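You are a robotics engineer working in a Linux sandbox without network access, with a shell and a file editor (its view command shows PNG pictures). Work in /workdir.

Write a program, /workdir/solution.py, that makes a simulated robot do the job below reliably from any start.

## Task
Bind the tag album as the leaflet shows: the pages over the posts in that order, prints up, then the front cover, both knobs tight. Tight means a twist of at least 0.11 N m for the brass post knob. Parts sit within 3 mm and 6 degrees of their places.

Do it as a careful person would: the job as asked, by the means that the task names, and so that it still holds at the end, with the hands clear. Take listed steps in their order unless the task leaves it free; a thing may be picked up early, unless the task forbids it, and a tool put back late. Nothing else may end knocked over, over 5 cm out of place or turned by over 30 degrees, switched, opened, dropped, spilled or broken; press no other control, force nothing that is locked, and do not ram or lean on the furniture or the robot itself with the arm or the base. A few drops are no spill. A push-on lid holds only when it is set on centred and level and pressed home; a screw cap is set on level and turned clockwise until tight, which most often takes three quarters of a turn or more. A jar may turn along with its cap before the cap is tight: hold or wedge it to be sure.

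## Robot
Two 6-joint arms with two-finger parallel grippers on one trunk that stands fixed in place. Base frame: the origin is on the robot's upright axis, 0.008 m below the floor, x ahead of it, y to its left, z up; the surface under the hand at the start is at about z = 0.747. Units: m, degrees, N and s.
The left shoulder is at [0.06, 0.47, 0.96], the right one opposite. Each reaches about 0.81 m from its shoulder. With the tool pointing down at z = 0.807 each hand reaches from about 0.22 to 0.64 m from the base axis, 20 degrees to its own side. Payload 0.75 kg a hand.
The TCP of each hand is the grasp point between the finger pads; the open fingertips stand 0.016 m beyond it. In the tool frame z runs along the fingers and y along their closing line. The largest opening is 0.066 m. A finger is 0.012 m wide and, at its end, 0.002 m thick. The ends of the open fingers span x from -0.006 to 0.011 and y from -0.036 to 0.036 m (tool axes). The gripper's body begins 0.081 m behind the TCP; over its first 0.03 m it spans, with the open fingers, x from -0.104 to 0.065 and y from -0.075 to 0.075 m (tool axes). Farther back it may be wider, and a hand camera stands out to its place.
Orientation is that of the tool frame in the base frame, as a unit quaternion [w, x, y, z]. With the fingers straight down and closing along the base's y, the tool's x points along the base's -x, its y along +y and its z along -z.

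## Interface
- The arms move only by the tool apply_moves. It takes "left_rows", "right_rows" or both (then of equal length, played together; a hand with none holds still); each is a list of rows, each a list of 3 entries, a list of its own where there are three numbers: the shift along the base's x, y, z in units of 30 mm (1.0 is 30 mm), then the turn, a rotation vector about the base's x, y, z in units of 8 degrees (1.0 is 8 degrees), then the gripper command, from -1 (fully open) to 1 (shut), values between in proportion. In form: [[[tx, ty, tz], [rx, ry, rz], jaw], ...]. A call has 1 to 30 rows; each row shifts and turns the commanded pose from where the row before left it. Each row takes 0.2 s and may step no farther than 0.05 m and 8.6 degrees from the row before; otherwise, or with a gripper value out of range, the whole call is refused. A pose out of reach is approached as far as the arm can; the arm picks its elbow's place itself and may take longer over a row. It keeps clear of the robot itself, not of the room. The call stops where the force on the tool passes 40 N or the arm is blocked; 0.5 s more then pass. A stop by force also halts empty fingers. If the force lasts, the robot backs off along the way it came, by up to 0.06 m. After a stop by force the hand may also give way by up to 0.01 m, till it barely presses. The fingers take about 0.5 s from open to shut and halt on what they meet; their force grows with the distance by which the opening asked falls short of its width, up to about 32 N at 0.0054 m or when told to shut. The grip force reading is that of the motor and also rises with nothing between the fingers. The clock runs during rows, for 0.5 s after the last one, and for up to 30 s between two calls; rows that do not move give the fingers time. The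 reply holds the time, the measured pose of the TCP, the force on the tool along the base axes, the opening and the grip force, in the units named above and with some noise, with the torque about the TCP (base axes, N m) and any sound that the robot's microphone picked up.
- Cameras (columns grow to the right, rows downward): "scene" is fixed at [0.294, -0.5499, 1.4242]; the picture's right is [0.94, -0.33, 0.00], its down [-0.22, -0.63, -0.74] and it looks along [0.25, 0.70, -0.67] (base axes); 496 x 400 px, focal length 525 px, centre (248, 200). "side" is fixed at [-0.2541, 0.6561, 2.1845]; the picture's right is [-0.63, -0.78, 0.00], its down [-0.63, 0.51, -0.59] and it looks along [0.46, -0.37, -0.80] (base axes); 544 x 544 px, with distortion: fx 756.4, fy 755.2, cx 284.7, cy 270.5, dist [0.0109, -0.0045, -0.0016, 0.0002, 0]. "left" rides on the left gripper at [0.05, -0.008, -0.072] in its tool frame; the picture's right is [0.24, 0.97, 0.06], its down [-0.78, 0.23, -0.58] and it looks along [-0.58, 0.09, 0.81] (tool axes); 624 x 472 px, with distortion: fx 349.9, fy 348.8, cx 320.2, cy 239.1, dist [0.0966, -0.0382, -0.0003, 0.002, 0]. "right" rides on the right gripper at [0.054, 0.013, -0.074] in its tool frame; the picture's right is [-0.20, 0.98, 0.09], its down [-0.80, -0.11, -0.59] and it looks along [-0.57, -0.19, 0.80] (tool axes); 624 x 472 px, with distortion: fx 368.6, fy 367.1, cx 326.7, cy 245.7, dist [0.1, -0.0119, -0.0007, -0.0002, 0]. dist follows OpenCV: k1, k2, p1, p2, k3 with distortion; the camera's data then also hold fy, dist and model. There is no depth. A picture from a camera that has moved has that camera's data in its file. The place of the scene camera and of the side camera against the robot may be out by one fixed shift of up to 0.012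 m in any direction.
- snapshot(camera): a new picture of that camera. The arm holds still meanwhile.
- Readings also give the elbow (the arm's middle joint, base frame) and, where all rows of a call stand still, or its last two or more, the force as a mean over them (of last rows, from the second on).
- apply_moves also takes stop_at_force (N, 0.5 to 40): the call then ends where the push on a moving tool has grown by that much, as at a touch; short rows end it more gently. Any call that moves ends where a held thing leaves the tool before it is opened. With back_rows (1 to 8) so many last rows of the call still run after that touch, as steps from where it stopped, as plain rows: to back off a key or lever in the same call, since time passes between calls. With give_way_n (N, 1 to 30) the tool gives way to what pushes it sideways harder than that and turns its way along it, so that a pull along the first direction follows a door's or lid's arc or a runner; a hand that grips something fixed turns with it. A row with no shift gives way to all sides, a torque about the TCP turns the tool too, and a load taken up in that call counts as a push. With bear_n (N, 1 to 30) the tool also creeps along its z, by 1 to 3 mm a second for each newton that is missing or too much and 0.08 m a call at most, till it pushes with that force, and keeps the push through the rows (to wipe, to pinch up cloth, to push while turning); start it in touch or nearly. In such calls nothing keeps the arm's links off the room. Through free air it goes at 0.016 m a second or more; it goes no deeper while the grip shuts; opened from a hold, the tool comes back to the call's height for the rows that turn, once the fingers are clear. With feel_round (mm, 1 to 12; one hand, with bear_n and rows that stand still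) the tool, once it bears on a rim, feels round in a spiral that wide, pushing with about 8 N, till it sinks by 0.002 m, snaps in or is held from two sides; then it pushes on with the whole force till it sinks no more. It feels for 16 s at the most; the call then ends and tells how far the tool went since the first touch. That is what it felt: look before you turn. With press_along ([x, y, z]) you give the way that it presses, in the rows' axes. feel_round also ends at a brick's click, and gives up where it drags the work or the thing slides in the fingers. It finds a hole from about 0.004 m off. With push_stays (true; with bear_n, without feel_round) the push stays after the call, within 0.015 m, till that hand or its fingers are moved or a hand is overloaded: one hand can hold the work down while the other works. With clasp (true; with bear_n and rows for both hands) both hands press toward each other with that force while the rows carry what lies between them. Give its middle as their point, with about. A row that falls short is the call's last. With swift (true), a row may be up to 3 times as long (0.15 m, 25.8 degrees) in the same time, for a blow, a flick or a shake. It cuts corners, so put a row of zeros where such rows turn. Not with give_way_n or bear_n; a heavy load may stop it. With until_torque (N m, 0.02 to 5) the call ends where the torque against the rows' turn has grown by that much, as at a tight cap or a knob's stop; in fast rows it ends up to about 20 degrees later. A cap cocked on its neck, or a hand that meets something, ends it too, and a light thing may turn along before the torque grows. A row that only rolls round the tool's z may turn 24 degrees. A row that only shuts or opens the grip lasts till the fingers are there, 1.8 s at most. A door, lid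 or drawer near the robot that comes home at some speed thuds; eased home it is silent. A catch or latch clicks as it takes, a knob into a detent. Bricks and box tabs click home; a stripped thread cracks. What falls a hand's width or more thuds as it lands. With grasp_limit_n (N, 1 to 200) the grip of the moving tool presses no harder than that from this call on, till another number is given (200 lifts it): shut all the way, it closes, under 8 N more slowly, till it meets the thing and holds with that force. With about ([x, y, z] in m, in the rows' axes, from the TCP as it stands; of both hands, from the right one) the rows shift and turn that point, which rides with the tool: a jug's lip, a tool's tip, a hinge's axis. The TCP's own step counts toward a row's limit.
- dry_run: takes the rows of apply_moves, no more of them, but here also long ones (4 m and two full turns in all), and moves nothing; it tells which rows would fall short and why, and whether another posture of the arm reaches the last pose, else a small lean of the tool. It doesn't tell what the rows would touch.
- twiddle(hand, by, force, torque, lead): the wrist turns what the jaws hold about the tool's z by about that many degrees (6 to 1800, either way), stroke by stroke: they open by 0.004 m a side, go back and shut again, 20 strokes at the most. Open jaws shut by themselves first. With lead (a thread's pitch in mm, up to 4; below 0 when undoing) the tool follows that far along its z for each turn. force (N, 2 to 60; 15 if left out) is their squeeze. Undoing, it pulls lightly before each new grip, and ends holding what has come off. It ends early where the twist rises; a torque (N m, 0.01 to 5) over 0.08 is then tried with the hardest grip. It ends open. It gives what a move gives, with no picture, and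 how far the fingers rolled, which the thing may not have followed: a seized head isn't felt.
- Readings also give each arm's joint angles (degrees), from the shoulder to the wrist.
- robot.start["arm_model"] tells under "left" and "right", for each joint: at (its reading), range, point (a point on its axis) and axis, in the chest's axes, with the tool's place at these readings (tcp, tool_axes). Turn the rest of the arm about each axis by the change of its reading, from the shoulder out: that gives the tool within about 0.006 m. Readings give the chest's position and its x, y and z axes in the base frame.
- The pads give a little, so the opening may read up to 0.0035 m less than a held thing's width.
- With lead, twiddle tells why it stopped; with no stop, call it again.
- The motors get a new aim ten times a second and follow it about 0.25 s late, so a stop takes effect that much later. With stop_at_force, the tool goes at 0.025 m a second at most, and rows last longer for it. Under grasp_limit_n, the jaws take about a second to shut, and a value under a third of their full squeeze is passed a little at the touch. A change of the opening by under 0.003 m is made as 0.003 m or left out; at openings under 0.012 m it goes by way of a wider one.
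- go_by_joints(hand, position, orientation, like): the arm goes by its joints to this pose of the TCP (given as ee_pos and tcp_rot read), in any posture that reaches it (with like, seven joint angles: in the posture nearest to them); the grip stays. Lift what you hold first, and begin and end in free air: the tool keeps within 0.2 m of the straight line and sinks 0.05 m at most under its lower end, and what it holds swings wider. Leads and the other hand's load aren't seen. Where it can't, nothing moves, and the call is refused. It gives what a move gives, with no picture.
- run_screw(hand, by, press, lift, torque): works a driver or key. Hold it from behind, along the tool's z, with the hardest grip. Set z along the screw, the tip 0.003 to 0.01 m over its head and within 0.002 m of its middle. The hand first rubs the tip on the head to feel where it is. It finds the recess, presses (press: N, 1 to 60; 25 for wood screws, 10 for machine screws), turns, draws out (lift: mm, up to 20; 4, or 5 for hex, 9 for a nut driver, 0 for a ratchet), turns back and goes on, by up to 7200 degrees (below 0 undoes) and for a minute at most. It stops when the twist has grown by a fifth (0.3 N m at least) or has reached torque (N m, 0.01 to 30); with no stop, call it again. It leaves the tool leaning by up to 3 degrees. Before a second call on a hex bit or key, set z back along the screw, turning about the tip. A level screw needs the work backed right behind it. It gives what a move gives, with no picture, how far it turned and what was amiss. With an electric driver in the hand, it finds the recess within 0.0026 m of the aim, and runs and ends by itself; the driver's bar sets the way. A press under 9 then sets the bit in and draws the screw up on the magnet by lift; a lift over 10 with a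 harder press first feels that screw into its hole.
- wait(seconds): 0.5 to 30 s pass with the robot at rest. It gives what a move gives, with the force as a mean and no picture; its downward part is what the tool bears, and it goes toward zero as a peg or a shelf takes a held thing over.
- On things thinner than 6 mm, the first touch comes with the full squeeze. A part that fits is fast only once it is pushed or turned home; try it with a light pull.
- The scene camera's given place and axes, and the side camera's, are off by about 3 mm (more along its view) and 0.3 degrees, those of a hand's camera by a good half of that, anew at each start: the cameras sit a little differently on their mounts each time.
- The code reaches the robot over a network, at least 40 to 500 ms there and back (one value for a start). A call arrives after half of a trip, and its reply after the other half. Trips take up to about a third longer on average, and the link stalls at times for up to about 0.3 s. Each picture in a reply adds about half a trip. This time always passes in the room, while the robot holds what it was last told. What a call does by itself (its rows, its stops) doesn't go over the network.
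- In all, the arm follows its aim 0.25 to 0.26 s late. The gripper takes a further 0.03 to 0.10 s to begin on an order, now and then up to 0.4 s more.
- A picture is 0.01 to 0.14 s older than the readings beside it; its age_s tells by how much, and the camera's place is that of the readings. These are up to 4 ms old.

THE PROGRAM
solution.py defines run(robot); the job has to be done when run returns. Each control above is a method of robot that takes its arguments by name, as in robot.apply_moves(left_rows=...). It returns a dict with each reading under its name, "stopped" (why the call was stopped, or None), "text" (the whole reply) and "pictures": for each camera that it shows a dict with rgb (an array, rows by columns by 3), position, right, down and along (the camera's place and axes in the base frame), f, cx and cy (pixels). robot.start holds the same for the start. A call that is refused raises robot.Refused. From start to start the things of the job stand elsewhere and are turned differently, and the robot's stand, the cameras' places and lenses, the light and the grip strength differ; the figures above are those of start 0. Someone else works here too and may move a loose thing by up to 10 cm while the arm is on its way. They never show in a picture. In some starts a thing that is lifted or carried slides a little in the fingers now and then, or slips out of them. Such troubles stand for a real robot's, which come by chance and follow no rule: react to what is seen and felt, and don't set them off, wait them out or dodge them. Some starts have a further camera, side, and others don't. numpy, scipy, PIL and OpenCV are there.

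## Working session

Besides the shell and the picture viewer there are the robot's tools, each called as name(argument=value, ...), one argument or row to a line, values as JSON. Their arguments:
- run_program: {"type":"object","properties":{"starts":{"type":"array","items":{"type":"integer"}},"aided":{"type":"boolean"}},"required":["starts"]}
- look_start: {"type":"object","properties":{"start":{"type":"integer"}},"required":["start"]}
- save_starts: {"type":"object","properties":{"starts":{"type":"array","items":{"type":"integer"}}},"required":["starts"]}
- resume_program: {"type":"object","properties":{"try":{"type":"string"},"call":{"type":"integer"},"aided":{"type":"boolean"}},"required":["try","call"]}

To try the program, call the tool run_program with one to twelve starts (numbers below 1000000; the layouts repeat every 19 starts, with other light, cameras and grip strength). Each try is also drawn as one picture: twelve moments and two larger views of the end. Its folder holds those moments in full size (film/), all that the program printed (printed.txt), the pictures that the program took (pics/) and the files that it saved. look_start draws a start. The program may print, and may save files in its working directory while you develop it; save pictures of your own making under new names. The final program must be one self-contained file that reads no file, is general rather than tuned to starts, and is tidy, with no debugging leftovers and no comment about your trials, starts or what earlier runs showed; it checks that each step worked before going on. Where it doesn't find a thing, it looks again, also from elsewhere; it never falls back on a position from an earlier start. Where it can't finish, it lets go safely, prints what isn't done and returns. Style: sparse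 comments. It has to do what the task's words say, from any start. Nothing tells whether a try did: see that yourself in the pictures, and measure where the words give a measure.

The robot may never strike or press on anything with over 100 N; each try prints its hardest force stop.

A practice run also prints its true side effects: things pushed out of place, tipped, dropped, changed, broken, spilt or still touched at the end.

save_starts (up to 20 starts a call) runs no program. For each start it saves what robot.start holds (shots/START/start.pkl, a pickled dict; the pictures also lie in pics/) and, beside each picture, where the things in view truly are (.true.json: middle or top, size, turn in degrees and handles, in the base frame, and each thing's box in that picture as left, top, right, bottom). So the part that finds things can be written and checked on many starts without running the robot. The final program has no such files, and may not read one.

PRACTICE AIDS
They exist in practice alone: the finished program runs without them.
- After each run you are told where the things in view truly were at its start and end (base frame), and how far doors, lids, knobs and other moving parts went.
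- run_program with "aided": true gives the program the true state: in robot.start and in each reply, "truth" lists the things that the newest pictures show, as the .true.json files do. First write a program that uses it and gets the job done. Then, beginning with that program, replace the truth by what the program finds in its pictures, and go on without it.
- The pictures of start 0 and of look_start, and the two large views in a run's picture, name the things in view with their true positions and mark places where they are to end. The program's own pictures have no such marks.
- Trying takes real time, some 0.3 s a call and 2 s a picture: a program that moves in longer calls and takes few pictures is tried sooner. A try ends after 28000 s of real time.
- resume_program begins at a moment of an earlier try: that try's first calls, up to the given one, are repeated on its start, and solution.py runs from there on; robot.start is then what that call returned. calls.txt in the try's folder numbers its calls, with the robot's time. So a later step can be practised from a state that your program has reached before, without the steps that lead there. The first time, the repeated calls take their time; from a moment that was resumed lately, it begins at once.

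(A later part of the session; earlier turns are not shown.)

```bash
cd /workdir && cat src/b_vision.py src/d_scene.py
```

```text
# ---------------------------------------------------------------- the parts' proportions
# Lengths are nominal; the common scale of the parts is measured at each start.
# A part's frame lies in the middle of its top face, with the holes toward -x.

HUES = {'blue': -116, 'purple': -72, 'pink': -15, 'red': 21, 'orange': 54, 'yellow': 83, 'green': 173}
HOLES = np.array([[-18.5, 31, 0], [-18.5, -31, 0]]) * MM
HOLE_R, POST_R, POST_H = 3.3 * MM, 2.5 * MM, 44.3 * MM
TAB, INK = 7.5 * MM, 0.4 * MM
RIM, PRINT, BORE = range(3)


def outline(x0, x1, y0, y1, step):
    """Points round a rectangle, and their outward normals."""
    corners = np.array([[x0, y0, 0], [x1, y0, 0], [x1, y1, 0], [x0, y1, 0]])
    P, N = [], []
    for a, b in zip(corners, np.roll(corners, -1, 0)):
        n = int(norm(b - a) / step)
        P.append(a + (b - a) * ((np.arange(n) + 1) / (n + 1))[:, None])
        N.append(np.tile(np.cross(unit(b - a), Z), (n, 1)))
    return corners, np.vstack(P), np.vstack(N)


class Shape:
    """Edges of a flat part; every normal points away from the part's own colour."""

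    def __init__(self, width, length, thick, label=None, clover=None):
        self.half = np.array([width, length]) * MM / 2
        self.thick = thick * MM
        self.layered = label is not None and clover is None
        w, l = self.half
        self.body = np.array(list(itertools.product((-w, w), (-l, l + TAB * self.layered), (0, -self.thick))))
        _, P, N = outline(-w, w, -l, l, 2.5 * MM)
        edges = [(P, N, RIM)]
        face = np.array(list(itertools.product(np.linspace(-w + 4 * MM, w - 3 * MM, 8),
                                               np.linspace(-l + 4 * MM, l - 4 * MM, 14), [0])))
        plain = norm(face[:, None] - HOLES).min(1) > 6 * MM
        self.label = None
        if label is not None:
            box = np.array(label) * MM
            self.label, P, N = outline(*box, 2 * MM)
            edges.append((P, -N, PRINT))
            self.white = (P - N * 3.5 * MM)[::2]
            plain &= ~np.all((face[:, :2] > box[::2] - 2 * MM) & (face[:, :2] < box[1::2] + 2 * MM), 1)
            edges += [(h + ring(12) * HOLE_R, -ring(12), BORE) for h in HOLES]
        if clover is not None:
            middle = np.r_[clover, 0] * MM
            plain &= norm(face - middle) > 11 * MM
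            for d in ring(4):
                arc = ring(12)[ring(12) @ d > 0.3]
                edges.append((middle + d * 5.3 * MM + arc * 3.95 * MM, -arc, PRINT))
        self.face = face[plain]
        self.P = np.vstack([e[0] for e in edges])
        self.N = np.vstack([e[1] for e in edges])
        self.kind = np.concatenate([np.full(len(e[0]), e[2]) for e in edges])


PAGE = Shape(54, 96, 4, label=(-8, 20.3, -25.1, 25.1))
FRONT = Shape(56, 98, 5, label=(-10, 24.3, 0.9, 23.1), clover=(7.1, -20))
BACK = Shape(55.2, 97, 5)


def turned(*profile):
    return np.vstack([ring(24) * r + Z * z for r, z in profile])


def post_bodies(base, top=POST_H):
    return [h + turned((POST_R, base), (POST_R, top - 1.2 * MM), (1.4 * MM, top)) for h in HOLES]


KNOB = SimpleNamespace(half=np.full(2, 8.2 * MM), thick=14 * MM,
                       body=turned((6.6, -14), (8.2, -12.4), (8.2, -2.4), (6.8, 0)) * MM)


# ---------------------------------------------------------------- pictures

def slack(across, up, tilt, turn):
    """How far a fit may stray from its guess, in mm and degrees."""
    return np.array([across * MM, across * MM, up * MM, tilt * DEG, tilt * DEG, turn * DEG])


FREE = slack(20, 20, 15, 15)


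class View:
    def __init__(self, pic):
        self.rgb = np.ascontiguousarray(pic['rgb'])
        self.img = cv2.GaussianBlur(self.rgb.astype(np.float32), (0, 0), 0.6)
        self.size = np.array(self.rgb.shape[1::-1])
        self.f = np.array([pic['f'], pic.get('fy', pic['f'])])
        self.c = np.array([pic['cx'], pic['cy']]) - 0.5
        self.dist = np.array(pic.get('dist', np.zeros(5)), float)
        self.K = np.array([[self.f[0], 0, self.c[0]], [0, self.f[1], self.c[1]], [0, 0, 1]])
        axes = Rotation.from_matrix(np.c_[pic['right'], pic['down'], pic['along']]).as_matrix()
        self.T = pose(axes, pic['position'])
        self.hidden = np.zeros(self.rgb.shape[:2], np.uint8)
        r, g, b = cv2.split(self.img + 3)
        self.brass = np.maximum(1 - b / np.minimum((r + g) / 2, 1.35 * np.minimum(r, g)), 0.1)

    def pix(self, P):
        """Pixels of points that are given in the camera's frame."""
        n = np.clip(P[..., :2] / np.maximum(P[..., 2:], 1e-4), -20, 20)
        x, y = n[..., 0], n[..., 1]
        r = np.minimum(x * x + y * y, 1.6)
        k1, k2, p1, p2, k3 = self.dist
        bend = np.stack([2 * p1 * x * y + p2 * (r + 2 * x * x), p1 * (r + 2 * y * y) + 2 * p2 * x * y], -1)
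        return (n * (1 + r * (k1 + r * (k2 + r * k3)))[..., None] + bend) * self.f + self.c

    def rays(self, uv):
        n = cv2.undistortPoints(np.asarray(uv, float).reshape(-1, 1, 2), self.K, self.dist)[:, 0]
        return np.c_[n, np.ones(len(n))]

    def sample(self, uv, img=None):
        img = self.img if img is None else img
        grid = uv.reshape(uv.shape[0], -1, 2).astype(np.float32)
        got = cv2.remap(img, grid, None, cv2.INTER_LINEAR, borderMode=cv2.BORDER_REPLICATE)
        return got.reshape(uv.shape[:-1] + img.shape[2:])

    def shows(self, uv, hidden=None):
        inside = np.all((uv > 3) & (uv < self.size - 4), -1)
        ij = np.clip(np.rint(uv), 0, self.size - 1).astype(int)
        return inside & ((self.hidden if hidden is None else hidden)[ij[..., 1], ij[..., 0]] == 0)

    def blot(self, mask, P, margin):
        hull = cv2.convexHull(np.rint(self.pix(P)).astype(np.int32))
        cv2.fillConvexPoly(mask, hull, 1)
        cv2.polylines(mask, [hull], True, 1, 2 * int(margin) + 1)


def tint(rgb):
    """Two colour ratios that shade leaves alone, and the log brightness."""
    L = np.log(np.asarray(rgb, np.float32) + 8)
    return np.stack([L[..., 0] - L[..., 1], (L[..., 0] + L[..., 1]) / 2 - L[..., 2], L.mean(-1)], -1)


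def hue(tone):
    return np.arctan2(tone[..., 1], tone[..., 0])


def likeness(rgb, colour):
    a, b = tint(rgb), tint(colour)
    spread = 0.08 + 0.15 * norm(b[..., :2])
    d = (norm(a[..., :2] - b[..., :2]) / spread) ** 2 + ((a[..., 2] - b[..., 2]) / 0.3) ** 2
    return 1 / (1 + d * d / 4)


def peak(values, at):
    """Sub-sample places of the row maxima next to the given indices."""
    rows = np.arange(len(values))
    at = np.clip(at, 1, values.shape[1] - 2)
    for _ in range(2):
        step = np.argmax([values[rows, at], values[rows, at - 1], values[rows, at + 1]], 0)
        at = np.clip(at + np.array([0, -1, 1])[step], 1, values.shape[1] - 2)
    a, b, c = values[rows, at - 1], values[rows, at], values[rows, at + 1]
    return at + np.clip((a - c) / np.minimum(2 * (a - 2 * b + c), -1e-9), -0.5, 0.5)


def seek_edges(view, uv, normal, reach, colour):
    """How far along each normal the colour ends, and how clearly."""
    step = max(0.5, reach / 12)
    t = np.arange(-int(reach / step) - 5, int(reach / step) + 6) * step
    line = uv[:, None] + t[:, None] * normal[:, None]
    side = normal[:, None, ::-1] * [1.3, -1.3]
    profile = (view.sample(line - side) + view.sample(line) + view.sample(line + side)) / 3
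    slope = norm(gaussian_filter1d(profile, 1.2, axis=1, order=1)) / (np.mean(colour) + 20)
    like = likeness(profile, colour)
    inner, outer = np.roll(like, 4, 1), np.roll(like, -4, 1)
    score = slope / (slope + 0.06) * (0.03 + inner) * (1.25 - outer) * view.shows(line)
    score[:, :5] = score[:, -5:] = 0
    at = np.argmax(score / (1 + (t / reach) ** 2), 1)
    return t[0] + peak(slope, at) * step, score[np.arange(len(at)), at]


def edge_rows(view, T, P, N, along):
    """Pixels, picture normals and pose derivatives of edge points."""
    C = apply(T, P)
    uv = view.pix(C)
    D = np.stack([(view.pix(C + T[:3, k] * 1e-5) - uv) / 1e-5 for k in range(3)], -1)
    normal = unit(np.einsum('nij,nj->ni', D, along))[:, ::-1] * [1, -1]
    G = np.einsum('ni,nij->nj', normal, D)
    sign = np.sign(np.sum(G * N, 1))[:, None]
    return uv, normal * sign, np.c_[G, np.cross(P, G)] * sign


class Fit:
    """A flat part's pose in a camera's frame, fitted to its edges."""

    def __init__(self, view, shape, T, reaches=(14, 8, 5, 3, 2.5), posts=0.0, loose=FREE):
        self.shape, self.T, self.good, self.share, self.count = shape, T, False, 0.0, 0
        self.white = self.tint = None
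        prior = np.diag(1 / loose ** 2)
        for reach in reaches:
            eye = inv(self.T)[:3, 3]
            hidden = view.hidden
            if posts:
                hidden = hidden.copy()
                for P in post_bodies(0, posts):
                    view.blot(hidden, apply(self.T, P), 3)
            face = view.pix(apply(self.T, shape.face))
            face = face[view.shows(face, hidden)]
            if eye[2] < 8 * MM or len(face) < 6:
                return
            self.colour = np.median(view.sample(face), 0)
            P, N = shape.P.copy(), shape.N
            walled = (shape.kind != PRINT) & (np.sum((eye - P) * N, 1) > 0)
            trust = np.where(walled & (shape.layered | (shape.kind == BORE)), 0.3, 1.0)
            if not shape.layered:
                P[walled & (shape.kind == RIM), 2] = -shape.thick
            uv, normal, J = edge_rows(view, self.T, P, N, np.cross(Z, N))
            seen = view.shows(uv, hidden)
            if reach > 6:
                seen &= shape.kind != BORE
            if seen.sum() < 25:
                return
            J, kind = J[seen], shape.kind[seen]
            gap, clear = seek_edges(view, uv[seen], normal[seen], reach, self.colour)
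            weight = trust[seen] * np.minimum(clear / 0.25, 1)
            back, d = untwist(inv(self.T) @ T), np.zeros(6)
            for width in (1, 0.6, 0.35, 0.25):
                w = weight / (1 + ((gap - J @ d) / (reach * width)) ** 2) ** 2 * (2.5 / reach) ** 2
                self.info = J.T @ (J * w[:, None])
                d = np.linalg.solve(self.info + prior, J.T @ (w * gap) + prior @ back)
            self.T = self.T @ twist(d)
        hit = (np.abs(gap - J @ d) < 1.2) & (clear > 0.08)
        self.count, self.share, self.shown = int(hit.sum()), hit.mean(), seen.mean()
        shares = [hit[kind == k].mean() for k in (RIM, PRINT) if np.sum(kind == k) > 12]
        self.good = self.count >= 40 and self.share > 0.6 and min(shares, default=0) > 0.45
        if shape.label is not None:
            white = view.pix(apply(self.T, shape.white))
            white = white[view.shows(white, hidden)]
            if len(white) > 5:
                self.white = np.median(view.sample(white), 0)
                self.tint = tint(self.colour * 200 / (self.white + 1)) - tint([200, 200, 200])
                self.good &= norm(self.tint[:2]) > 0.11 if shape.layered else self.tint[2] < -0.2


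def quads(channel, least):
    """Four-cornered bright patches of a one-channel picture, at many thresholds."""
    found = []
    low, high = np.percentile(channel, [3, 99.9])
    for level in np.linspace(low, high, 26)[1:-1]:
        contours, tree = cv2.findContours((channel > level).astype(np.uint8), cv2.RETR_CCOMP, cv2.CHAIN_APPROX_SIMPLE)
        for contour, links in zip(contours, tree[0] if contours else ()):
            if links[3] >= 0 or len(contour) < 4:
                continue
            area = cv2.contourArea(contour)
            if not least < area < channel.size / 4:
                continue
            hull = cv2.convexHull(contour)
            if len(hull) < 4 or area < 0.75 * cv2.contourArea(hull):
                continue
            quad = cv2.approxPolyN(hull.astype(np.float32), 4).reshape(-1, 2)
            if len(quad) == 4 and cv2.contourArea(hull) > 0.88 * cv2.contourArea(quad):
                if cv2.contourArea(quad, True) > 0:
                    quad = quad[::-1]
                if all(norm(quad[:, None] - other).min(1).max() > 2 + 0.04 * area ** 0.5 for other in found):
                    found.append(quad.astype(float))
    return found


def quad_poses(view, quad, corners):
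    rays = view.rays(quad)[:, :2]
    for k in range(4):
        n, turns, places, errors = cv2.solvePnPGeneric(corners, np.roll(rays, k, 0), np.eye(3), None,
                                                       flags=cv2.SOLVEPNP_IPPE)
        for turn, place, error in zip(turns, places, np.ravel(errors)):
            if error * view.f[0] < 1.5 + 0.01 * norm(quad[0] - quad[2]):
                yield pose(rot(turn.ravel()), place.ravel())


def find_prints(view, most_tilt=35 * DEG):
    """Every page or front cover whose label is in full view."""
    fits = []
    for quad in quads(np.sqrt(view.img.min(2)), 150):
        if not view.shows(quad.mean(0)):
            continue
        for shape in (PAGE, FRONT):
            for T in quad_poses(view, quad, shape.label):
                if tilt_of(view.T @ T) > most_tilt or norm(T[:3, 3]) > 0.45:
                    continue
                face = view.pix(apply(T, shape.face))
                face = face[view.shows(face)]
                if len(face) < 15:
                    continue
                colours = view.sample(face)
                colour = np.median(colours, 0)
                white = np.median(view.sample(view.pix(apply(T, shape.white))), 0)
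                if likeness(colours, colour).mean() > 0.55 and np.min(colour / (white + 1)) < 0.88:
                    fits.append(Fit(view, shape, T, (7, 5, 3, 2.5)))
    kept = []
    for fit in sorted((f for f in fits if f.good and f.white is not None), key=lambda f: -f.share):
        if all(norm(unit(fit.T[:3, 3]) - unit(k.T[:3, 3])) * k.T[2, 3] > 20 * MM for k in kept):
            kept.append(fit)
    return kept


def silhouette(view, T, body):
    """Evenly spaced points on a convex body's outline, with their outward and tangent directions."""
    uv = view.pix(apply(T, body))
    hull = cv2.convexHull(uv.astype(np.float32), returnPoints=False).ravel()
    loop = np.r_[hull, hull[0]]
    run = np.r_[0, np.cumsum(norm(np.diff(uv[loop], axis=0)))]
    at = np.linspace(0, run[-1], 48, endpoint=False)
    P = np.stack([np.interp(at, run, column) for column in body[loop].T], 1)
    return P, P - body.mean(0), np.roll(P, -1, 0) - np.roll(P, 1, 0)


class BrassFit:
    """The pose of brass bodies in the base frame, fitted to their outlines in one or more views."""

    def __init__(self, views, bodies, T, loose, reaches=(12, 8, 5, 3, 3)):
        self.T, self.good, self.share = T, False, 0.0
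        prior = np.diag(1 / np.r_[loose, 0.5] ** 2)
        for reach in reaches:
            rows = [self.edges(view, body, reach) for view in views for body in bodies]
            J, gap, drop, seen = (np.concatenate(column) for column in zip(*rows))
            back, d = np.r_[untwist(inv(self.T) @ T), 0], np.zeros(7)
            for width in (1, 0.6, 0.35, 0.3):
                w = seen * np.clip(drop / 0.25, 0, 1) ** 2 / (1 + ((gap - J @ d) / (reach * width)) ** 2) ** 2 / reach
                d = np.linalg.solve(J.T @ (J * w[:, None]) + prior, J.T @ (w * gap) + prior @ back)
            self.T = self.T @ twist(d[:6])
        hit = seen & (np.abs(gap - J @ d) < 1.3) & (drop > 0.07)
        hits, shown = (x.reshape(len(views), len(bodies), -1).sum((0, 2)) for x in (hit, seen))
        self.hits, self.share, self.swell = hits, hits.sum() / max(shown.sum(), 1), d[6]
        self.good = hits.min() >= 12 and self.share > 0.4 and abs(self.swell) < 2.5

    def edges(self, view, body, reach):
        T = inv(view.T) @ self.T
        uv, normal, J = edge_rows(view, T, *silhouette(view, T, body))
        t = np.arange(-reach - 2, reach + 2.1, 0.5)
        line = uv[:, None] + t[:, None] * normal[:, None]
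        brass = view.sample(line, view.brass)
        drop = -7 * gaussian_filter1d(brass, 1.5, axis=1, order=1) * view.shows(line)
        drop *= np.clip(np.roll(brass, 4, 1) * 5 - 1.6, 0.2, 1)
        at = np.argmax(drop / (1 + (t / reach) ** 2), 1)
        seen = view.shows(uv) & (apply(T, body)[:, 2].min() > 0.01)
        return np.c_[J, np.ones(len(J))], t[0] + peak(drop, at) * 0.5, drop[np.arange(len(at)), at], seen


def brass_spots(view):
    """Rays, in the base frame, to the middles of small brass-coloured patches, with the patches' sizes."""
    spots = []
    for level in (0.8, 0.72, 0.64, 0.56, 0.48, 0.4):
        _, _, stats, middles = cv2.connectedComponentsWithStats(((view.brass > level) & (view.hidden == 0)).astype(np.uint8))
        for area, uv in zip(stats[1:, cv2.CC_STAT_AREA], middles[1:]):
            if 20 < area < 5000:
                spots = [s for s in spots if norm(s[0] - uv) > 4] + [(uv, area)]
    spots.sort(key=lambda s: -s[1])
    return [(view.T[:3, :3] @ view.rays(uv)[0], area / view.f[0] ** 2) for uv, area in spots[:40]]


def brass_share(view, P):
    """How much of the patch that these points span is brass-coloured."""
    mask = np.zeros_like(view.hidden)
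    view.blot(mask, apply(inv(view.T), P), 0)
    return np.sum((view.brass > 0.5) & (mask > view.hidden)) / max(mask.sum(), 1)


def drawings(view, middle):
    """Places and colours of the drawings on a sheet that leans back about this point."""
    grain, up = 1.5 * MM, np.array([0.59, 0, 0.81])
    rows, columns = np.mgrid[-170:170, -260:260] * grain
    uv = view.pix(apply(inv(view.T), middle - columns[..., None] * Y - rows[..., None] * up))
    sheet = view.sample(uv) + 1
    lines = np.ones((1, 51)), np.ones((67, 1)), np.eye(41)
    paper = np.min([cv2.morphologyEx(cv2.blur(sheet, (5, 5)), cv2.MORPH_CLOSE, np.uint8(line)) for line in lines], 0)
    sheet = sheet / cv2.blur(paper, (5, 5))
    places, tones = [], []
    for level in (0.78, 0.7, 0.62):
        ink = ((cv2.blur(sheet, (3, 3)).min(2) < level) & view.shows(uv)).astype(np.uint8)
        ink = cv2.morphologyEx(ink, cv2.MORPH_CLOSE, np.ones((3, 3)))
        ink = cv2.morphologyEx(ink, cv2.MORPH_OPEN, np.ones((3, 3)))
        _, labels, stats, middles = cv2.connectedComponentsWithStats(ink)
        for k, (_, top, width, height, area) in enumerate(stats):
            if 250 < area < 2500 and max(width, height) < 75 and all(norm(middles[k] * grain - p) > 0.04 for p in places):
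                upper = slice(top, top + height * 2 // 5)
                tints = tint(200 * sheet[upper][labels[upper] == k])[:, :2]
                places.append(middles[k] * grain)
                tones.append(np.median(tints[norm(tints) >= np.median(norm(tints))], 0))
    return np.array(places), np.array(tones)


def page_order(view, middle, hues):
    """Indices of these hues in the order of the leaflet's steps 2 to 8, if the picture shows them all."""
    places, tones = drawings(view, middle)
    cells = np.array([divmod(step, 4) for step in range(1, 8)])
    best, order = 48 * DEG, None
    for first, last in itertools.permutations(places, 2):
        across = (last - first) / 3
        if not (0.065 < across[0] < 0.14 and abs(across[1]) < 0.03):
            continue
        expected = first + (cells - [1, 0]) @ [across[::-1] * [-0.9, 0.9], across]
        gaps = norm(expected[:, None] - places)
        shown = tones[gaps.argmin(1)]
        if gaps.min(1).max() < 0.3 * across[0] and norm(shown).min() > 0.2:
            misses = np.abs(wrap(hue(shown)[:, None] - hues))
            steps, pages = linear_sum_assignment(misses ** 2)
            if misses[steps, pages].max() < best:
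                best, order = misses[steps, pages].max(), pages.tolist()
    return order


# ---------------------------------------------------------------- the parts' places and the calibration

LEVEL = [0, 1, 2, 5]
FIRST_LOOK = shift(0.54, -0.28, 0.76)


def adjoint(T):
    A = np.zeros((6, 6))
    A[:3, :3] = A[3:, 3:] = T[:3, :3]
    A[:3, 3:] = np.cross(T[:3, 3], T[:3, :3].T).T
    return A


def scaled(T, factor):
    return pose(T[:3, :3], T[:3, 3] * factor)


def levelled(T):
    return flat(T[:3, 3], yaw_of(T))


def fit_weights(fit):
    """Square root of a fit's information, allowing for some play in the camera's place."""
    A = adjoint(inv(fit.T)) * np.repeat([0.2 * MM, 0.07 * DEG], 3)
    return np.linalg.cholesky(np.linalg.inv(1.5 * np.linalg.inv(fit.info + np.eye(6)) + A @ A.T)).T


class Part:
    def __init__(self, shape, T, name=None):
        self.shape, self.T, self.name, self.lost = shape, FIRST_LOOK if T is None else T, name, T is None
        self.tints, self.sights, self.snags = [], [], []

    @property
    def tint(self):
        return np.median(self.tints, 0)

    def unlike(self, tone):
        """How far a tint is from the part's; the hue of a pale colour counts for less."""
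        own = self.tint
        return np.hypot(np.sqrt(norm(own[:2]) * norm(tone[:2])) * wrap(hue(tone) - hue(own)), 0.3 * (own[2] - tone[2]))


class Scene:
    def __init__(self, arms):
        self.arms, self.scale, self.parts, self.sightings = arms, 1.0, [], []

    def placed(self, view, fit):
        return view.T @ scaled(fit.T, self.scale)

    def seen(self, view, T):
        return scaled(inv(view.T) @ T, 1 / self.scale)

    def resting(self, view, fit, z=None):
        """The level pose, at height z if that is known, that suits a fit best."""
        T = self.placed(view, fit)
        level = flat(np.r_[T[:2, 3], T[2, 3] if z is None else z], yaw_of(T))
        free, L, d = LEVEL if z is None else [0, 1, 5], fit_weights(fit), np.zeros(6)
        d[free] = np.linalg.lstsq(L[:, free], L @ untwist(inv(level) @ T), rcond=None)[0]
        return level @ twist(d)

    def note(self, arm, view, fits):
        """Adds the parts in a picture to the calibration."""
        for fit in fits:
            T = self.placed(view, fit)
            if fit.share < 0.75 or tilt_of(T) > 12 * DEG:
                continue
            same = [p for p in self.parts if p.shape is fit.shape and (p.shape is FRONT or p.unlike(fit.tint) < 0.17)
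                    and norm(p.T[:2, 3] - T[:2, 3]) < 0.06 and abs(wrap(yaw_of(p.T) - yaw_of(T))) < 15 * DEG]
            if not same:
                same = [Part(fit.shape, levelled(T))]
                self.parts += same
            same[0].tints.append(fit.tint)
            self.sightings.append((arm, arm.q, same[0], fit.T, fit_weights(fit)))
        self.adjust()

    def adjust(self):
        """Fits joint offsets, camera mounts, the parts' scale and their places to all sightings."""
        spread = np.r_[np.array([1, 0.7, 0.7, 3, 2, 2]) * DEG, np.full(3, 2 * MM), np.full(3, 0.2 * DEG)]
        spread = np.r_[spread, spread, 0.05, np.ones(4 * len(self.parts))]
        for width in (100, 30, 10, 5, 4):
            H = np.diag(1 / spread ** 2)
            now = [np.r_[arm.offset, arm.mount_error] for arm in self.arms]
            g = -H @ np.r_[now[0], now[1], self.scale - 1, np.zeros(4 * len(self.parts))]
            self.misfits = []
            for arm, q, part, T, L in self.sightings:
                F, J, P = arm.chain(q + arm.offset)
                camera = F @ arm.eye()
                a, k = 12 * self.arms.index(arm), 25 + 4 * self.parts.index(part)
                A = np.zeros((6, len(g)))
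                A[:, a:a + 6] = adjoint(inv(part.T)) @ np.vstack([np.cross(P, J[3:].T).T, J[3:]])
                A[:, a + 6:a + 12] = adjoint(inv(part.T) @ camera)
                A[:3, 24] = T[:3, :3].T @ T[:3, 3]
                A[LEVEL, range(k, k + 4)] = -1
                miss, A = L @ untwist(inv(camera @ scaled(T, self.scale)) @ part.T), L @ A
                weight = 1 / (1 + miss @ miss / width ** 2)
                H += weight * A.T @ A
                g += weight * A.T @ miss
                self.misfits.append(norm(miss))
            d = np.linalg.solve(H, g)
            for arm, step in zip(self.arms, d[:24].reshape(2, 12)):
                arm.offset, arm.mount_error = arm.offset + step[:6], arm.mount_error + step[6:]
            self.scale += d[24]
            for part, step in zip(self.parts, d[25:].reshape(-1, 4)):
                part.T = part.T @ flat(step[:3], step[3])
        self.doubt = np.sqrt(np.diag(np.linalg.inv(H)))[:24].reshape(2, 12)
```

```bash
cd /workdir && ls runs | tail -20 && cat dev/kn.py && ls runs/033* && grep -n "==\|twist\|!!\|TROUBLE\|peek" runs/033*/trace.txt | cut -c1-260 | tail -50
```

```text
024_start1
024_start2
025_start1
026_start3
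026_start6
026_start7
026_start8
027_start11
027_start3
027_start7
027_start9
028_start11
028_start12
028_start7
028_start9
029_start9
030_start9
031_start9
032_start9
033_start9
import sys,re,glob,numpy as np
for run in sys.argv[1:]:
  for d in sorted(glob.glob(f'/workdir/runs/{run}*')):
    print(d[14:]); R=[]; prev=None
    for l in open(d+'/trace.txt'):
        if ' roll q6' in l: R.append([float(v) for v in re.findall(r'-?\d+\.?\d*',l.replace('q6',''))])
        elif ' peek ' in l:
            n=l.split()[0]; k,b,f=eval('('+l.split(' peek ')[1].replace('] [','],[')+')'); r=np.array(R); R=[]
            r=r[np.flatnonzero(r[:,-1]>.02)[-1]+1:] if (r[:,-1]>.02).any() else r
            k=min(k,key=lambda t:np.hypot(*(np.array(t[0][:2])*1000-r[-1,4:6]))); y=k[1]-b[0][1]; roll=r[-1,1]+150
            print(n,'roll %d'%roll,'knob',None if prev is None else int((prev-y+20)%360-20),'z',k[0][2],'alb',b[0][0][:2],b[0][1],'T',' '.join('%d'%round(100*t) for t in r[:-1,3]),'| tips',(r[:,4:7].mean(0)).round(1),'+-',(np.ptp(r[:,4:7],axis=0)/2).round(1),'w %.1f'%(1000*r[:,-1].min()),tw)
            prev=y
        elif ' twist ' in l: tw=l.split('twist ')[1].strip()
        elif re.search('TROUBLE|holds|start (T|F)|^== 1[0-9]',l): print(l.strip()[:130])
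calls.txt
film
film.png
log.pkl
pics
printed.txt
solution.py
state_312.pkl
state_558.pkl
state_822.pkl
state_902.pkl
trace.txt
1:== 10 screwing the first knob on call 312 clock 523.0
63:   417 twist 0.009 idle 0.002 l cover 786.1
64:   418 peek [([0.607, -0.26, 0.761], -91.0, 0), ([0.272, 0.034, 0.797], 86.0, 0)] [([0.29, 0.003, 0.77], 0.0, 0)] [([0.291, 0.004, 0.784], 0.0, 0)]
90:   445 twist 0.017 idle 0.002 l cover 786.1
91:   446 peek [([0.607, -0.26, 0.761], -91.0, 0), ([0.272, 0.034, 0.796], 147.0, 0)] [([0.29, 0.003, 0.77], 0.0, 0)] [([0.29, 0.004, 0.784], 0.0, 0)]
108:   464 twist 0.010 idle 0.002 l cover 786.1
109:   465 peek [([0.607, -0.26, 0.761], -91.0, 0), ([0.271, 0.034, 0.796], -152.0, 0)] [([0.289, 0.004, 0.77], -1.0, 0)] [([0.29, 0.004, 0.784], 0.0, 0)]
129:   487 twist 0.017 idle 0.006 l cover 786.1
130:   488 peek [([0.607, -0.26, 0.761], -91.0, 0), ([0.271, 0.035, 0.795], -91.0, 0)] [([0.289, 0.004, 0.77], 0.0, 0)] [([0.29, 0.005, 0.784], 0.0, 0)]
150:   509 twist 0.018 idle 0.010 l cover 786.1
151:   510 peek [([0.607, -0.26, 0.761], -91.0, 0), ([0.271, 0.035, 0.794], -31.0, 0)] [([0.289, 0.004, 0.77], 0.0, 0)] [([0.29, 0.005, 0.784], 0.0, 0)]
173:   533 twist 0.033 idle 0.006 l cover 786.1
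174:   534 peek [([0.607, -0.26, 0.761], -91.0, 0), ([0.271, 0.035, 0.794], 32.0, 0)] [([0.289, 0.004, 0.77], 0.0, 0)] [([0.29, 0.005, 0.784], 0.0, 0)]
192:553 twist 0.166 idle 0.010 l cover 786.1
193:   554 peek [([0.607, -0.26, 0.761], -91.0, 0), ([0.271, 0.035, 0.793], -166.0, 0)] [([0.29, 0.004, 0.77], 0.0, 0)] [([0.29, 0.004, 0.784], 0.0, 0)]
194:== 11 screwing the second knob on call 558 clock 840.4
252:   653 twist 0.016 idle 0.030 r cover 785.1
253:   654 peek [([0.271, -0.027, 0.797], -114.0, 0), ([0.271, 0.035, 0.793], -165.0, 0)] [([0.289, 0.004, 0.77], 0.0, 0)] [([0.289, 0.004, 0.784], 0.0, 0)]
276:   678 twist 0.010 idle 0.027 r cover 785.1
277:   679 peek [([0.271, -0.026, 0.796], -52.0, 0), ([0.271, 0.035, 0.793], -166.0, 0)] [([0.289, 0.004, 0.77], 0.0, 0)] [([0.289, 0.005, 0.784], 0.0, 0)]
297:   703 twist 0.020 idle 0.022 r cover 785.1
298:   704 peek [([0.271, -0.027, 0.796], 11.0, 0), ([0.271, 0.035, 0.793], -166.0, 0)] [([0.29, 0.004, 0.77], 0.0, 0)] [([0.289, 0.004, 0.784], 0.0, 0)]
321:   728 twist 0.013 idle 0.020 r cover 785.1
322:   729 peek [([0.271, -0.027, 0.795], 72.0, 0), ([0.272, 0.035, 0.793], -166.0, 0)] [([0.29, 0.004, 0.77], 0.0, 0)] [([0.29, 0.004, 0.784], 0.0, 0)]
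342:   751 twist 0.010 idle 0.020 r cover 785.1
343:   752 peek [([0.271, -0.027, 0.794], 135.0, 0), ([0.272, 0.035, 0.793], -166.0, 0)] [([0.29, 0.004, 0.77], 0.0, 0)] [([0.29, 0.004, 0.784], 0.0, 0)]
366:   781 twist 0.018 idle 0.022 r cover 785.1
367:   782 peek [([0.271, -0.027, 0.794], -161.0, 0), ([0.272, 0.035, 0.793], -166.0, 0)] [([0.29, 0.004, 0.77], -1.0, 0)] [([0.29, 0.004, 0.784], 0.0, 0)]
391:817 twist 0.157 idle 0.024 r cover 785.1
392:   818 peek [([0.271, -0.027, 0.793], -9.0, 0), ([0.272, 0.035, 0.793], -166.0, 0)] [([0.29, 0.004, 0.77], 0.0, 0)] [([0.29, 0.004, 0.784], 0.0, 0)]
393:== 12 checking the first knob call 822 clock 1185.4
411:848 !! stopped in row 1 (left hand): the held thing left the tool; the commanded pose is now the  []
412:848 TROUBLE the left arm was stopped: stopped in row 1 (left hand): the held thing ['turn_knob', 'roll', 'play']
443:897 twist 0.168 idle 0.010 l cover 786.1
444:   898 peek [([0.276, -0.024, 0.793], -9.0, 0), ([0.277, 0.037, 0.793], 88.0, 0)] [([0.295, 0.006, 0.77], -1.0, 0)] [([0.294, 0.006, 0.784], 0.0, 0)]
445:== 13 clearing the hands call 902 clock 1298.1
```

```bash
cd /workdir && sed -n 175,194p runs/033*/trace.txt | cut -c1-200; sed -n 366,445p runs/033*/trace.txt | cut -c1-220; tail -20 runs/033*/printed.txt | cut -c1-600
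```

```text
   535 roll q6 -150 lag -0.34 T -0.00 [271.91  37.37 791.35] 0.8 0.0357
   537 roll q6 -129 lag 0.47 T 0.07 [271.86  37.24 791.3 ] 3.1 0.0157
   538 roll q6 -107 lag 0.68 T 0.05 [271.94  37.12 791.24] 0.4 0.0157
   539 roll q6 -85 lag 0.77 T 0.02 [271.94  37.18 791.19] 1.4 0.0157
   540 roll q6 -62 lag 0.17 T 0.03 [271.98  37.   791.16] 2.7 0.0157
   541 roll q6 -41 lag 0.79 T -0.02 [272.    36.95 791.17] 1.4 0.0157
   542 roll q6 -19 lag 0.67 T -0.01 [271.89  36.81 791.18] 0.9 0.0157
   543 roll q6 3 lag 0.55 T 0.01 [271.81  36.76 791.1 ] 0.5 0.0157
   544 roll q6 25 lag 0.96 T 0.10 [271.76  36.73 791.11] 1.5 0.0157
   545 roll q6 30 lag 0.65 T 0.06 [271.77  36.76 791.05] 0.8 0.0157
   546 roll q6 35 lag 0.54 T 0.09 [271.72  36.81 791.02] 0.1 0.0157
   547 roll q6 40 lag 0.76 T 0.15 [271.71  36.94 790.99] 1.0 0.0157
   548 roll q6 45 lag 0.74 T 0.14 [271.72  36.95 791.  ] -0.3 0.0157
   549 roll q6 50 lag 0.88 T 0.17 [271.8   37.17 790.96] 0.5 0.0157
   550 roll q6 55 lag 0.87 T 0.15 [271.77  37.29 790.85] 4.7 0.0157
   551 roll q6 60 lag 1.14 T 0.21 [271.77  37.29 790.87] 3.5 0.0157
   552 roll q6 60 lag -0.04 T 0.04 [271.78  37.3  790.87] 3.2 0.0157
553 twist 0.166 idle 0.010 l cover 786.1
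   554 peek [([0.607, -0.26, 0.761], -91.0, 0), ([0.271, 0.035, 0.793], -166.0, 0)] [([0.29, 0.004, 0.77], 0.0, 0)] [([0.29, 0.004, 0.784], 0.0, 0)]
== 11 screwing the second knob on call 558 clock 840.4
   781 twist 0.018 idle 0.022 r cover 785.1
   782 peek [([0.271, -0.027, 0.794], -161.0, 0), ([0.272, 0.035, 0.793], -166.0, 0)] [([0.29, 0.004, 0.77], -1.0, 0)] [([0.29, 0.004, 0.784], 0.0, 0)]
   783 roll q6 -149 lag -0.98 T -0.02 [271.21 -28.78 789.3 ] 1.4 0.0357
   785 aim calls 1 [0.02 0.07 0.11]
   786 swing miss -1.3 z 794.8
   787 swing miss -1.5 z 789.5 True
   795 aim calls 7 [-0.26 -1.65  0.45]
   796 swing miss -0.1 z 796.0
   797 swing miss -1.0 z 790.1 True
   800 aim calls 2 [-0.39 -0.29  0.34]
   801 swing miss -2.3 z 793.8
   802 swing miss -1.7 z 789.4 True
   804 roll q6 -129 lag 0.34 T 0.03 [271.07 -28.63 789.45] 1.3 0.0157
   805 roll q6 -106 lag 0.20 T 0.03 [270.9  -28.15 789.38] 3.9 0.0157
   806 roll q6 -85 lag 0.87 T 0.01 [271.04 -28.02 789.25] 1.9 0.0157
   807 roll q6 -63 lag 0.64 T 0.07 [271.08 -27.72 789.33] 0.8 0.0157
   808 roll q6 -41 lag 0.63 T 0.03 [271.26 -27.7  789.37] 1.1 0.0157
   809 roll q6 -19 lag 0.78 T 0.03 [271.49 -27.56 789.32] -0.6 0.0157
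   810 roll q6 3 lag 0.60 T -0.01 [271.88 -27.7  789.24] 0.3 0.0157
   811 roll q6 25 lag 0.73 T 0.01 [272.01 -27.8  789.23] 0.0 0.0157
   812 roll q6 47 lag 0.43 T 0.10 [272.17 -27.96 789.25] 0.4 0.0157
   813 roll q6 52 lag 0.59 T 0.17 [272.25 -28.03 789.24] 0.4 0.0157
   814 roll q6 57 lag 0.73 T 0.16 [272.35 -28.02 789.27] 2.2 0.0157
   815 roll q6 62 lag 0.78 T 0.21 [272.33 -28.13 789.23] 1.6 0.0157
   816 roll q6 62 lag -0.39 T 0.07 [272.31 -28.11 789.23] 0.1 0.0157
817 twist 0.157 idle 0.024 r cover 785.1
   818 peek [([0.271, -0.027, 0.793], -9.0, 0), ([0.272, 0.035, 0.793], -166.0, 0)] [([0.29, 0.004, 0.77], 0.0, 0)] [([0.29, 0.004, 0.784], 0.0, 0)]
== 12 checking the first knob call 822 clock 1185.4
   825 spot right the back cover [290.11   2.79 750.17] yaw 0.2 tilt 0.0 [([0.29, 0.004, 0.77], 0.0, 0)]
   827 spot right the back cover [290.66   2.67 750.25] yaw 0.2 tilt 0.0 [([0.29, 0.004, 0.77], 0.0, 0)]
   829 aim calls 0 [0.55 0.91 0.26]
   830 spot right the back cover [290.75   2.16 749.88] yaw 0.2 tilt 0.0 [([0.29, 0.004, 0.77], 0.0, 0)]
   831 swing miss -0.9 z 782.5 True
   833 swing miss -0.6 z 747.3 True
   836 spot left the back cover [291.31   7.41 750.59] yaw 0.7 tilt 0.0 [([0.291, 0.005, 0.77], 0.0, 0)]
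   837 aim calls 0 [ 0.32 -0.3   0.11]
   838 roll q6 -149 lag -0.35 T 0.00 [275.09  32.84 807.98] -1.6 0.0374
   839 aim calls 0 [-0.34  0.31 -0.04]
   840 swing miss -2.5 z 794.6
   841 swing miss -0.2 z 791.9 True
   843 roll q6 -129 lag 0.99 T 0.20 [272.44  36.33 791.63] -0.3 0.0157
   844 roll q6 -124 lag 0.64 T 0.03 [271.9   35.86 791.67] 1.5 0.0157
   845 roll q6 -119 lag 1.26 T 0.10 [271.34  35.56 791.67] 2.2 0.0154
   846 roll q6 -114 lag 0.94 T 0.13 [270.65  35.07 791.67] 4.2 0.0154
   847 roll q6 -109 lag 0.59 T -0.05 [269.94  34.64 791.71] 6.0 0.015
848 !! stopped in row 1 (left hand): the held thing left the tool; the commanded pose is now the  []
848 TROUBLE the left arm was stopped: stopped in row 1 (left hand): the held thing ['turn_knob', 'roll', 'play']
   856 spot right the back cover [294.41   4.93 750.22] yaw -1.2 tilt 0.0 [([0.294, 0.006, 0.77], -2.0, 0)]
   858 spot right the back cover [295.11   4.21 750.02] yaw -1.3 tilt 0.0 [([0.294, 0.006, 0.77], -2.0, 0)]
   860 aim calls 0 [-0.31  0.5   0.02]
   861 spot right the back cover [295.14   3.74 750.04] yaw -1.3 tilt 0.0 [([0.294, 0.006, 0.77], -2.0, 0)]
   862 swing miss 1.3 z 784.9 True
   864 swing miss 1.3 z 749.4 True
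   867 spot left the back cover [294.45   8.78 751.59] yaw -0.6 tilt 0.0 [([0.295, 0.006, 0.77], -1.0, 0)]
   868 aim calls 0 [-0.78 -0.17  0.17]
   869 roll q6 -149 lag -0.93 T 0.02 [278.11  37.05 804.05] 0.1 0.036
   872 aim calls 2 [ 0.69 -0.15  0.18]
   873 swing miss 0.3 z 797.5
   874 swing miss 1.3 z 793.4 True
   875 aim calls 0 [ 0.04 -0.09  0.19]
   876 swing miss 0.8 z 797.9
   877 swing miss 2.2 z 794.3 True
   881 aim calls 3 [ 0.38 -0.1  -0.14]
   882 swing miss 1.2 z 798.3
   883 swing miss 0.7 z 792.8 True
   885 roll q6 -129 lag 0.84 T 0.11 [276.38  39.64 792.6 ] 2.5 0.0157
   886 roll q6 -123 lag 0.54 T 0.11 [276.38  39.62 792.61] 2.3 0.0157
   887 roll q6 -118 lag 0.61 T 0.11 [276.31  39.68 792.57] 2.4 0.0157
   888 roll q6 -113 lag 0.42 T 0.14 [276.32  39.66 792.58] 0.5 0.0157
   889 roll q6 -108 lag 0.52 T 0.07 [276.36  39.64 792.59] 2.5 0.0157
   890 roll q6 -104 lag 0.75 T 0.06 [276.4   39.62 792.6 ] 1.7 0.0157
   891 roll q6 -98 lag 0.53 T 0.08 [276.33  39.7  792.56] 1.9 0.0157
   892 roll q6 -77 lag 0.72 T 0.08 [276.24  39.69 792.35] 1.8 0.0157
   893 roll q6 -55 lag 0.84 T 0.17 [276.27  39.73 792.33] 3.0 0.0157
   894 roll q6 -50 lag 0.83 T 0.21 [276.28  39.74 792.26] 6.3 0.0157
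   895 roll q6 -45 lag 0.84 T 0.16 [276.38  39.78 792.26] 7.9 0.0157
   896 roll q6 -44 lag -0.37 T 0.03 [276.37  39.78 792.25] 7.5 0.0157
897 twist 0.168 idle 0.010 l cover 786.1
   898 peek [([0.276, -0.024, 0.793], -9.0, 0), ([0.277, 0.037, 0.793], 88.0, 0)] [([0.295, 0.006, 0.77], -1.0, 0)] [([0.294, 0.006, 0.784], 0.0, 0)]
== 13 clearing the hands call 902 clock 1298.1
marks [312, 558, 822, 902] clock 1303.5
364 holds True
553 twist 0.166 idle 0.010 l cover 786.1
817 twist 0.157 idle 0.024 r cover 785.1
848 !! stopped in row 1 (left hand): the held thing left the tool; the commanded pose is now the  []
848 TROUBLE the left arm was stopped: stopped in row 1 (left hand): the held thing ['turn_knob', 'roll', 'play']
897 twist 0.168 idle 0.010 l cover 786.1
904 DONE
```

```bash
cd /workdir && python3 - <<'E'
import pickle
L=pickle.load(open('runs/033_start9/log.pkl','rb'))
P=[e for e in L if e['kind']=='pic']
for t in P[-1]['truth']: print(t)
for e in L:
    if e['n'] in (842,843,847,848) and e['kind']=='apply_moves': print(e['r']['text'][:900]); print()
E
cat runs/033_start9/calls.txt | sed -n 838,850p | cut -c1-250; ls runs/033_start9/film | head -20
```

```text
{'name': 'album back cover', 'centre': [0.295, 0.006, 0.77], 'size': [0.056, 0.097, 0.049], 'yaw': -1.0, 'tilt': 0, 'foot_top_z': [0.746, 0.795]}
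{'name': 'blue album page', 'centre': [0.294, 0.009, 0.753], 'size': [0.054, 0.103, 0.004], 'yaw': -1.0, 'tilt': 0, 'foot_top_z': [0.75, 0.755]}
{'name': 'yellow album page', 'centre': [0.294, 0.01, 0.757], 'size': [0.054, 0.103, 0.004], 'yaw': -1.0, 'tilt': 0, 'foot_top_z': [0.755, 0.759]}
{'name': 'red album page', 'centre': [0.295, 0.011, 0.761], 'size': [0.054, 0.103, 0.004], 'yaw': -1.0, 'tilt': 0, 'foot_top_z': [0.759, 0.764]}
{'name': 'green album page', 'centre': [0.294, 0.009, 0.766], 'size': [0.054, 0.103, 0.004], 'yaw': -1.0, 'tilt': 0, 'foot_top_z': [0.763, 0.768]}
{'name': 'pink album page', 'centre': [0.294, 0.01, 0.77], 'size': [0.054, 0.103, 0.004], 'yaw': -1.0, 'tilt': 0, 'foot_top_z': [0.768, 0.773]}
{'name': 'purple album page', 'centre': [0.295, 0.009, 0.775], 'size': [0.054, 0.103, 0.004], 'yaw': -1.0, 'tilt': 0, 'foot_top_z': [0.772, 0.777]}
{'name': 'orange album page', 'centre': [0.294, 0.01, 0.779], 'size': [0.054, 0.103, 0.004], 'yaw': -1.0, 'tilt': 0, 'foot_top_z': [0.777, 0.782]}
{'name': 'album front cover', 'centre': [0.294, 0.006, 0.784], 'size': [0.056, 0.097, 0.005], 'yaw': 0.0, 'tilt': 0, 'foot_top_z': [0.781, 0.786]}
{'name': 'brass post knob', 'centre': [0.276, -0.024, 0.793], 'size': [0.017, 0.017, 0.014], 'yaw': -9.0, 'tilt': 0, 'foot_top_z': [0.786, 0.8]}
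{'name': 'brass post knob', 'centre': [0.277, 0.037, 0.793], 'size': [0.017, 0.017, 0.014], 'yaw': 88.0, 'tilt': 0, 'foot_top_z': [0.786, 0.8]}
{'name': 'cover board', 'centre': [0.533, -0.179, 0.754], 'size': [0.28, 0.272, 0.016], 'yaw': -87.0, 'tilt': 0, 'foot_top_z': [0.746, 0.762]}
{'name': 'page board', 'centre': [0.514, 0.287, 0.754], 'size': [0.184, 0.291, 0.016], 'yaw': -95.0, 'tilt': 0, 'foot_top_z': [0.746, 0.762]}
clock: 1217.5
left_ee_pos: [0.2718, 0.0355, 0.8087]
left_tcp_rot: [-0.014, -0.695, 0.719, -0.002]
left_wrist_force: [-1.4, 2.0, 1.4]
left_mean force: [-1.39, 2.63, 1.19]
left_ft_torque: [0.1, 0.09, 0.04]
left_grip_width: 0.0157
left_gripper_force: 28.4
left_joint angles: [63.4, 36.3, 0.0, 85.5, 1.8, 57.5, 150.4]
left_elbow: [0.161, 0.268, 1.1661]
right_ee_pos: [0.3081, -0.0487, 0.7649]
right_tcp_rot: [-0.277, 0.696, 0.607, 0.265]
right_wrist_force: [0.2, -2.9, 4.4]
right_mean force: [-0.86, -3.7, 4.55]
right_ft_torque: [0.07, 0.13, 0.11]
right_grip_width: 0.0549
right_gripper_force: 13.9
right_joint angles: [49.2, 35.9, 0.0, 115.1, 108.6, 27.4, 45.4]
right_elbow: [0.2061, -0.3001, 1.1679]
left joints allow a turn about the tool's z of: [320.0, -20.0]
chest position: [-0.0, -0.0002, 0.96]
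chest axes: [[1.0, 0.0, 0.0], [0.0, 1.0, 0.0], [0.0, 0.0, 1.0]]

clock: 1218.5
left_ee_pos: [0.2714, 0.0351, 0.8085]
left_tcp_rot: [-0.015, -0.55, 0.835, -0.005]
left_wrist_force: [-2.7, 4.7, -0.3]
left_ft_torque: [-0.19, -0.09, 0.21]
left_grip_width: 0.0157
left_gripper_force: 29.0
left_joint angles: [63.4, 36.4, 0.0, 85.3, 2.0, 57.5, 128.9]
left_elbow: [0.161, 0.268, 1.1661]
right_ee_pos: [0.3081, -0.0485, 0.7649]
right_tcp_rot: [-0.277, 0.697, 0.606, 0.265]
right_wrist_force: [-1.7, -1.9, 4.5]
right_ft_torque: [0.07, -0.06, -0.15]
right_grip_width: 0.0549
right_gripper_force: 13.4
right_joint angles: [49.3, 35.9, 0.0, 115.1, 108.7, 27.4, 45.5]
right_elbow: [0.2061, -0.3001, 1.1679]
left joints allow a turn about the tool's z of: [300.0, -40.0]
chest position: [-0.0, -0.0002, 0.96]
chest axes: [[1.0, 0.0, 0.0], [0.0, 1.0, 0.0], [0.0, 0.0, 1.0]]

clock: 1221.9
left_ee_pos: [0.2689, 0.0334, 0.8087]
left_tcp_rot: [-0.014, -0.391, 0.92, -0.008]
left_wrist_force: [-3.2, 0.3, 6.0]
left_ft_torque: [-0.03, 0.08, -0.05]
left_grip_width: 0.015
left_gripper_force: 28.6
left_joint angles: [63.7, 36.4, 0.0, 85.3, 2.1, 57.4, 108.5]
left_elbow: [0.16, 0.2669, 1.166]
right_ee_pos: [0.3082, -0.0486, 0.7649]
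right_tcp_rot: [-0.277, 0.697, 0.606, 0.266]
right_wrist_force: [-1.4, -3.6, 4.5]
right_ft_torque: [0.09, -0.11, -0.18]
right_grip_width: 0.0546
right_gripper_force: 17.3
right_joint angles: [49.2, 35.9, 0.0, 115.1, 108.5, 27.4, 45.6]
right_elbow: [0.2061, -0.3001, 1.1679]
left joints allow a turn about the tool's z of: [280.0, -60.0]
chest position: [-0.0001, -0.0001, 0.96]
chest axes: [[1.0, 0.0, 0.0001], [0.0, 1.0, -0.0001], [-0.0001, 0.0001, 1.0]]

clock: 1223.5
left_ee_pos: [0.2663, 0.0314, 0.8089]
left_tcp_rot: [-0.018, -0.349, 0.937, -0.01]
left_wrist_force: [0.2, -1.3, 0.8]
left_ft_torque: [0.04, 0.11, 0.02]
left_grip_width: 0.0
left_gripper_force: 20.2
left_joint angles: [63.9, 36.4, 0.0, 85.3, 2.6, 57.3, 103.3]
left_elbow: [0.159, 0.2671, 1.1658]
right_ee_pos: [0.3095, -0.0488, 0.7653]
right_tcp_rot: [-0.278, 0.699, 0.603, 0.265]
right_wrist_force: [-1.2, -0.6, 2.1]
right_ft_torque: [0.02, -0.2, -0.09]
right_grip_width: 0.0546
right_gripper_force: 16.2
right_joint angles: [49.1, 35.9, 0.0, 115.0, 108.6, 27.4, 45.9]
right_elbow: [0.2071, -0.2999, 1.168]
left joints allow a turn about the tool's z of: [270.0, -70.0]
chest position: [-0.0, -0.0002, 0.96]
chest axes: [[1.0, 0.0, 0.0], [0.0, 1.0, 0.0], [0.0, 0.0, 1.0]]
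stopped in row 1 (left hand): the held thing left the tool; the commanded pose is now the measured one

838 1212.2 s apply_moves
839 1213.5 s apply_moves
840 1215.2 s apply_moves
841 1216.4 s apply_moves
842 1217.5 s apply_moves
843 1218.5 s apply_moves
844 1219.4 s apply_moves
845 1220.2 s apply_moves
846 1221.1 s apply_moves
847 1221.9 s apply_moves
848 1223.5 s apply_moves
849 1224.5 s apply_moves
850 1226.2 s apply_moves
00_523s.png
01_581s.png
02_612s.png
03_680s.png
04_754s.png
05_795s.png
06_882s.png
07_931s.png
08_1033s.png
09_1145s.png
10_1208s.png
11_1304s.png
```

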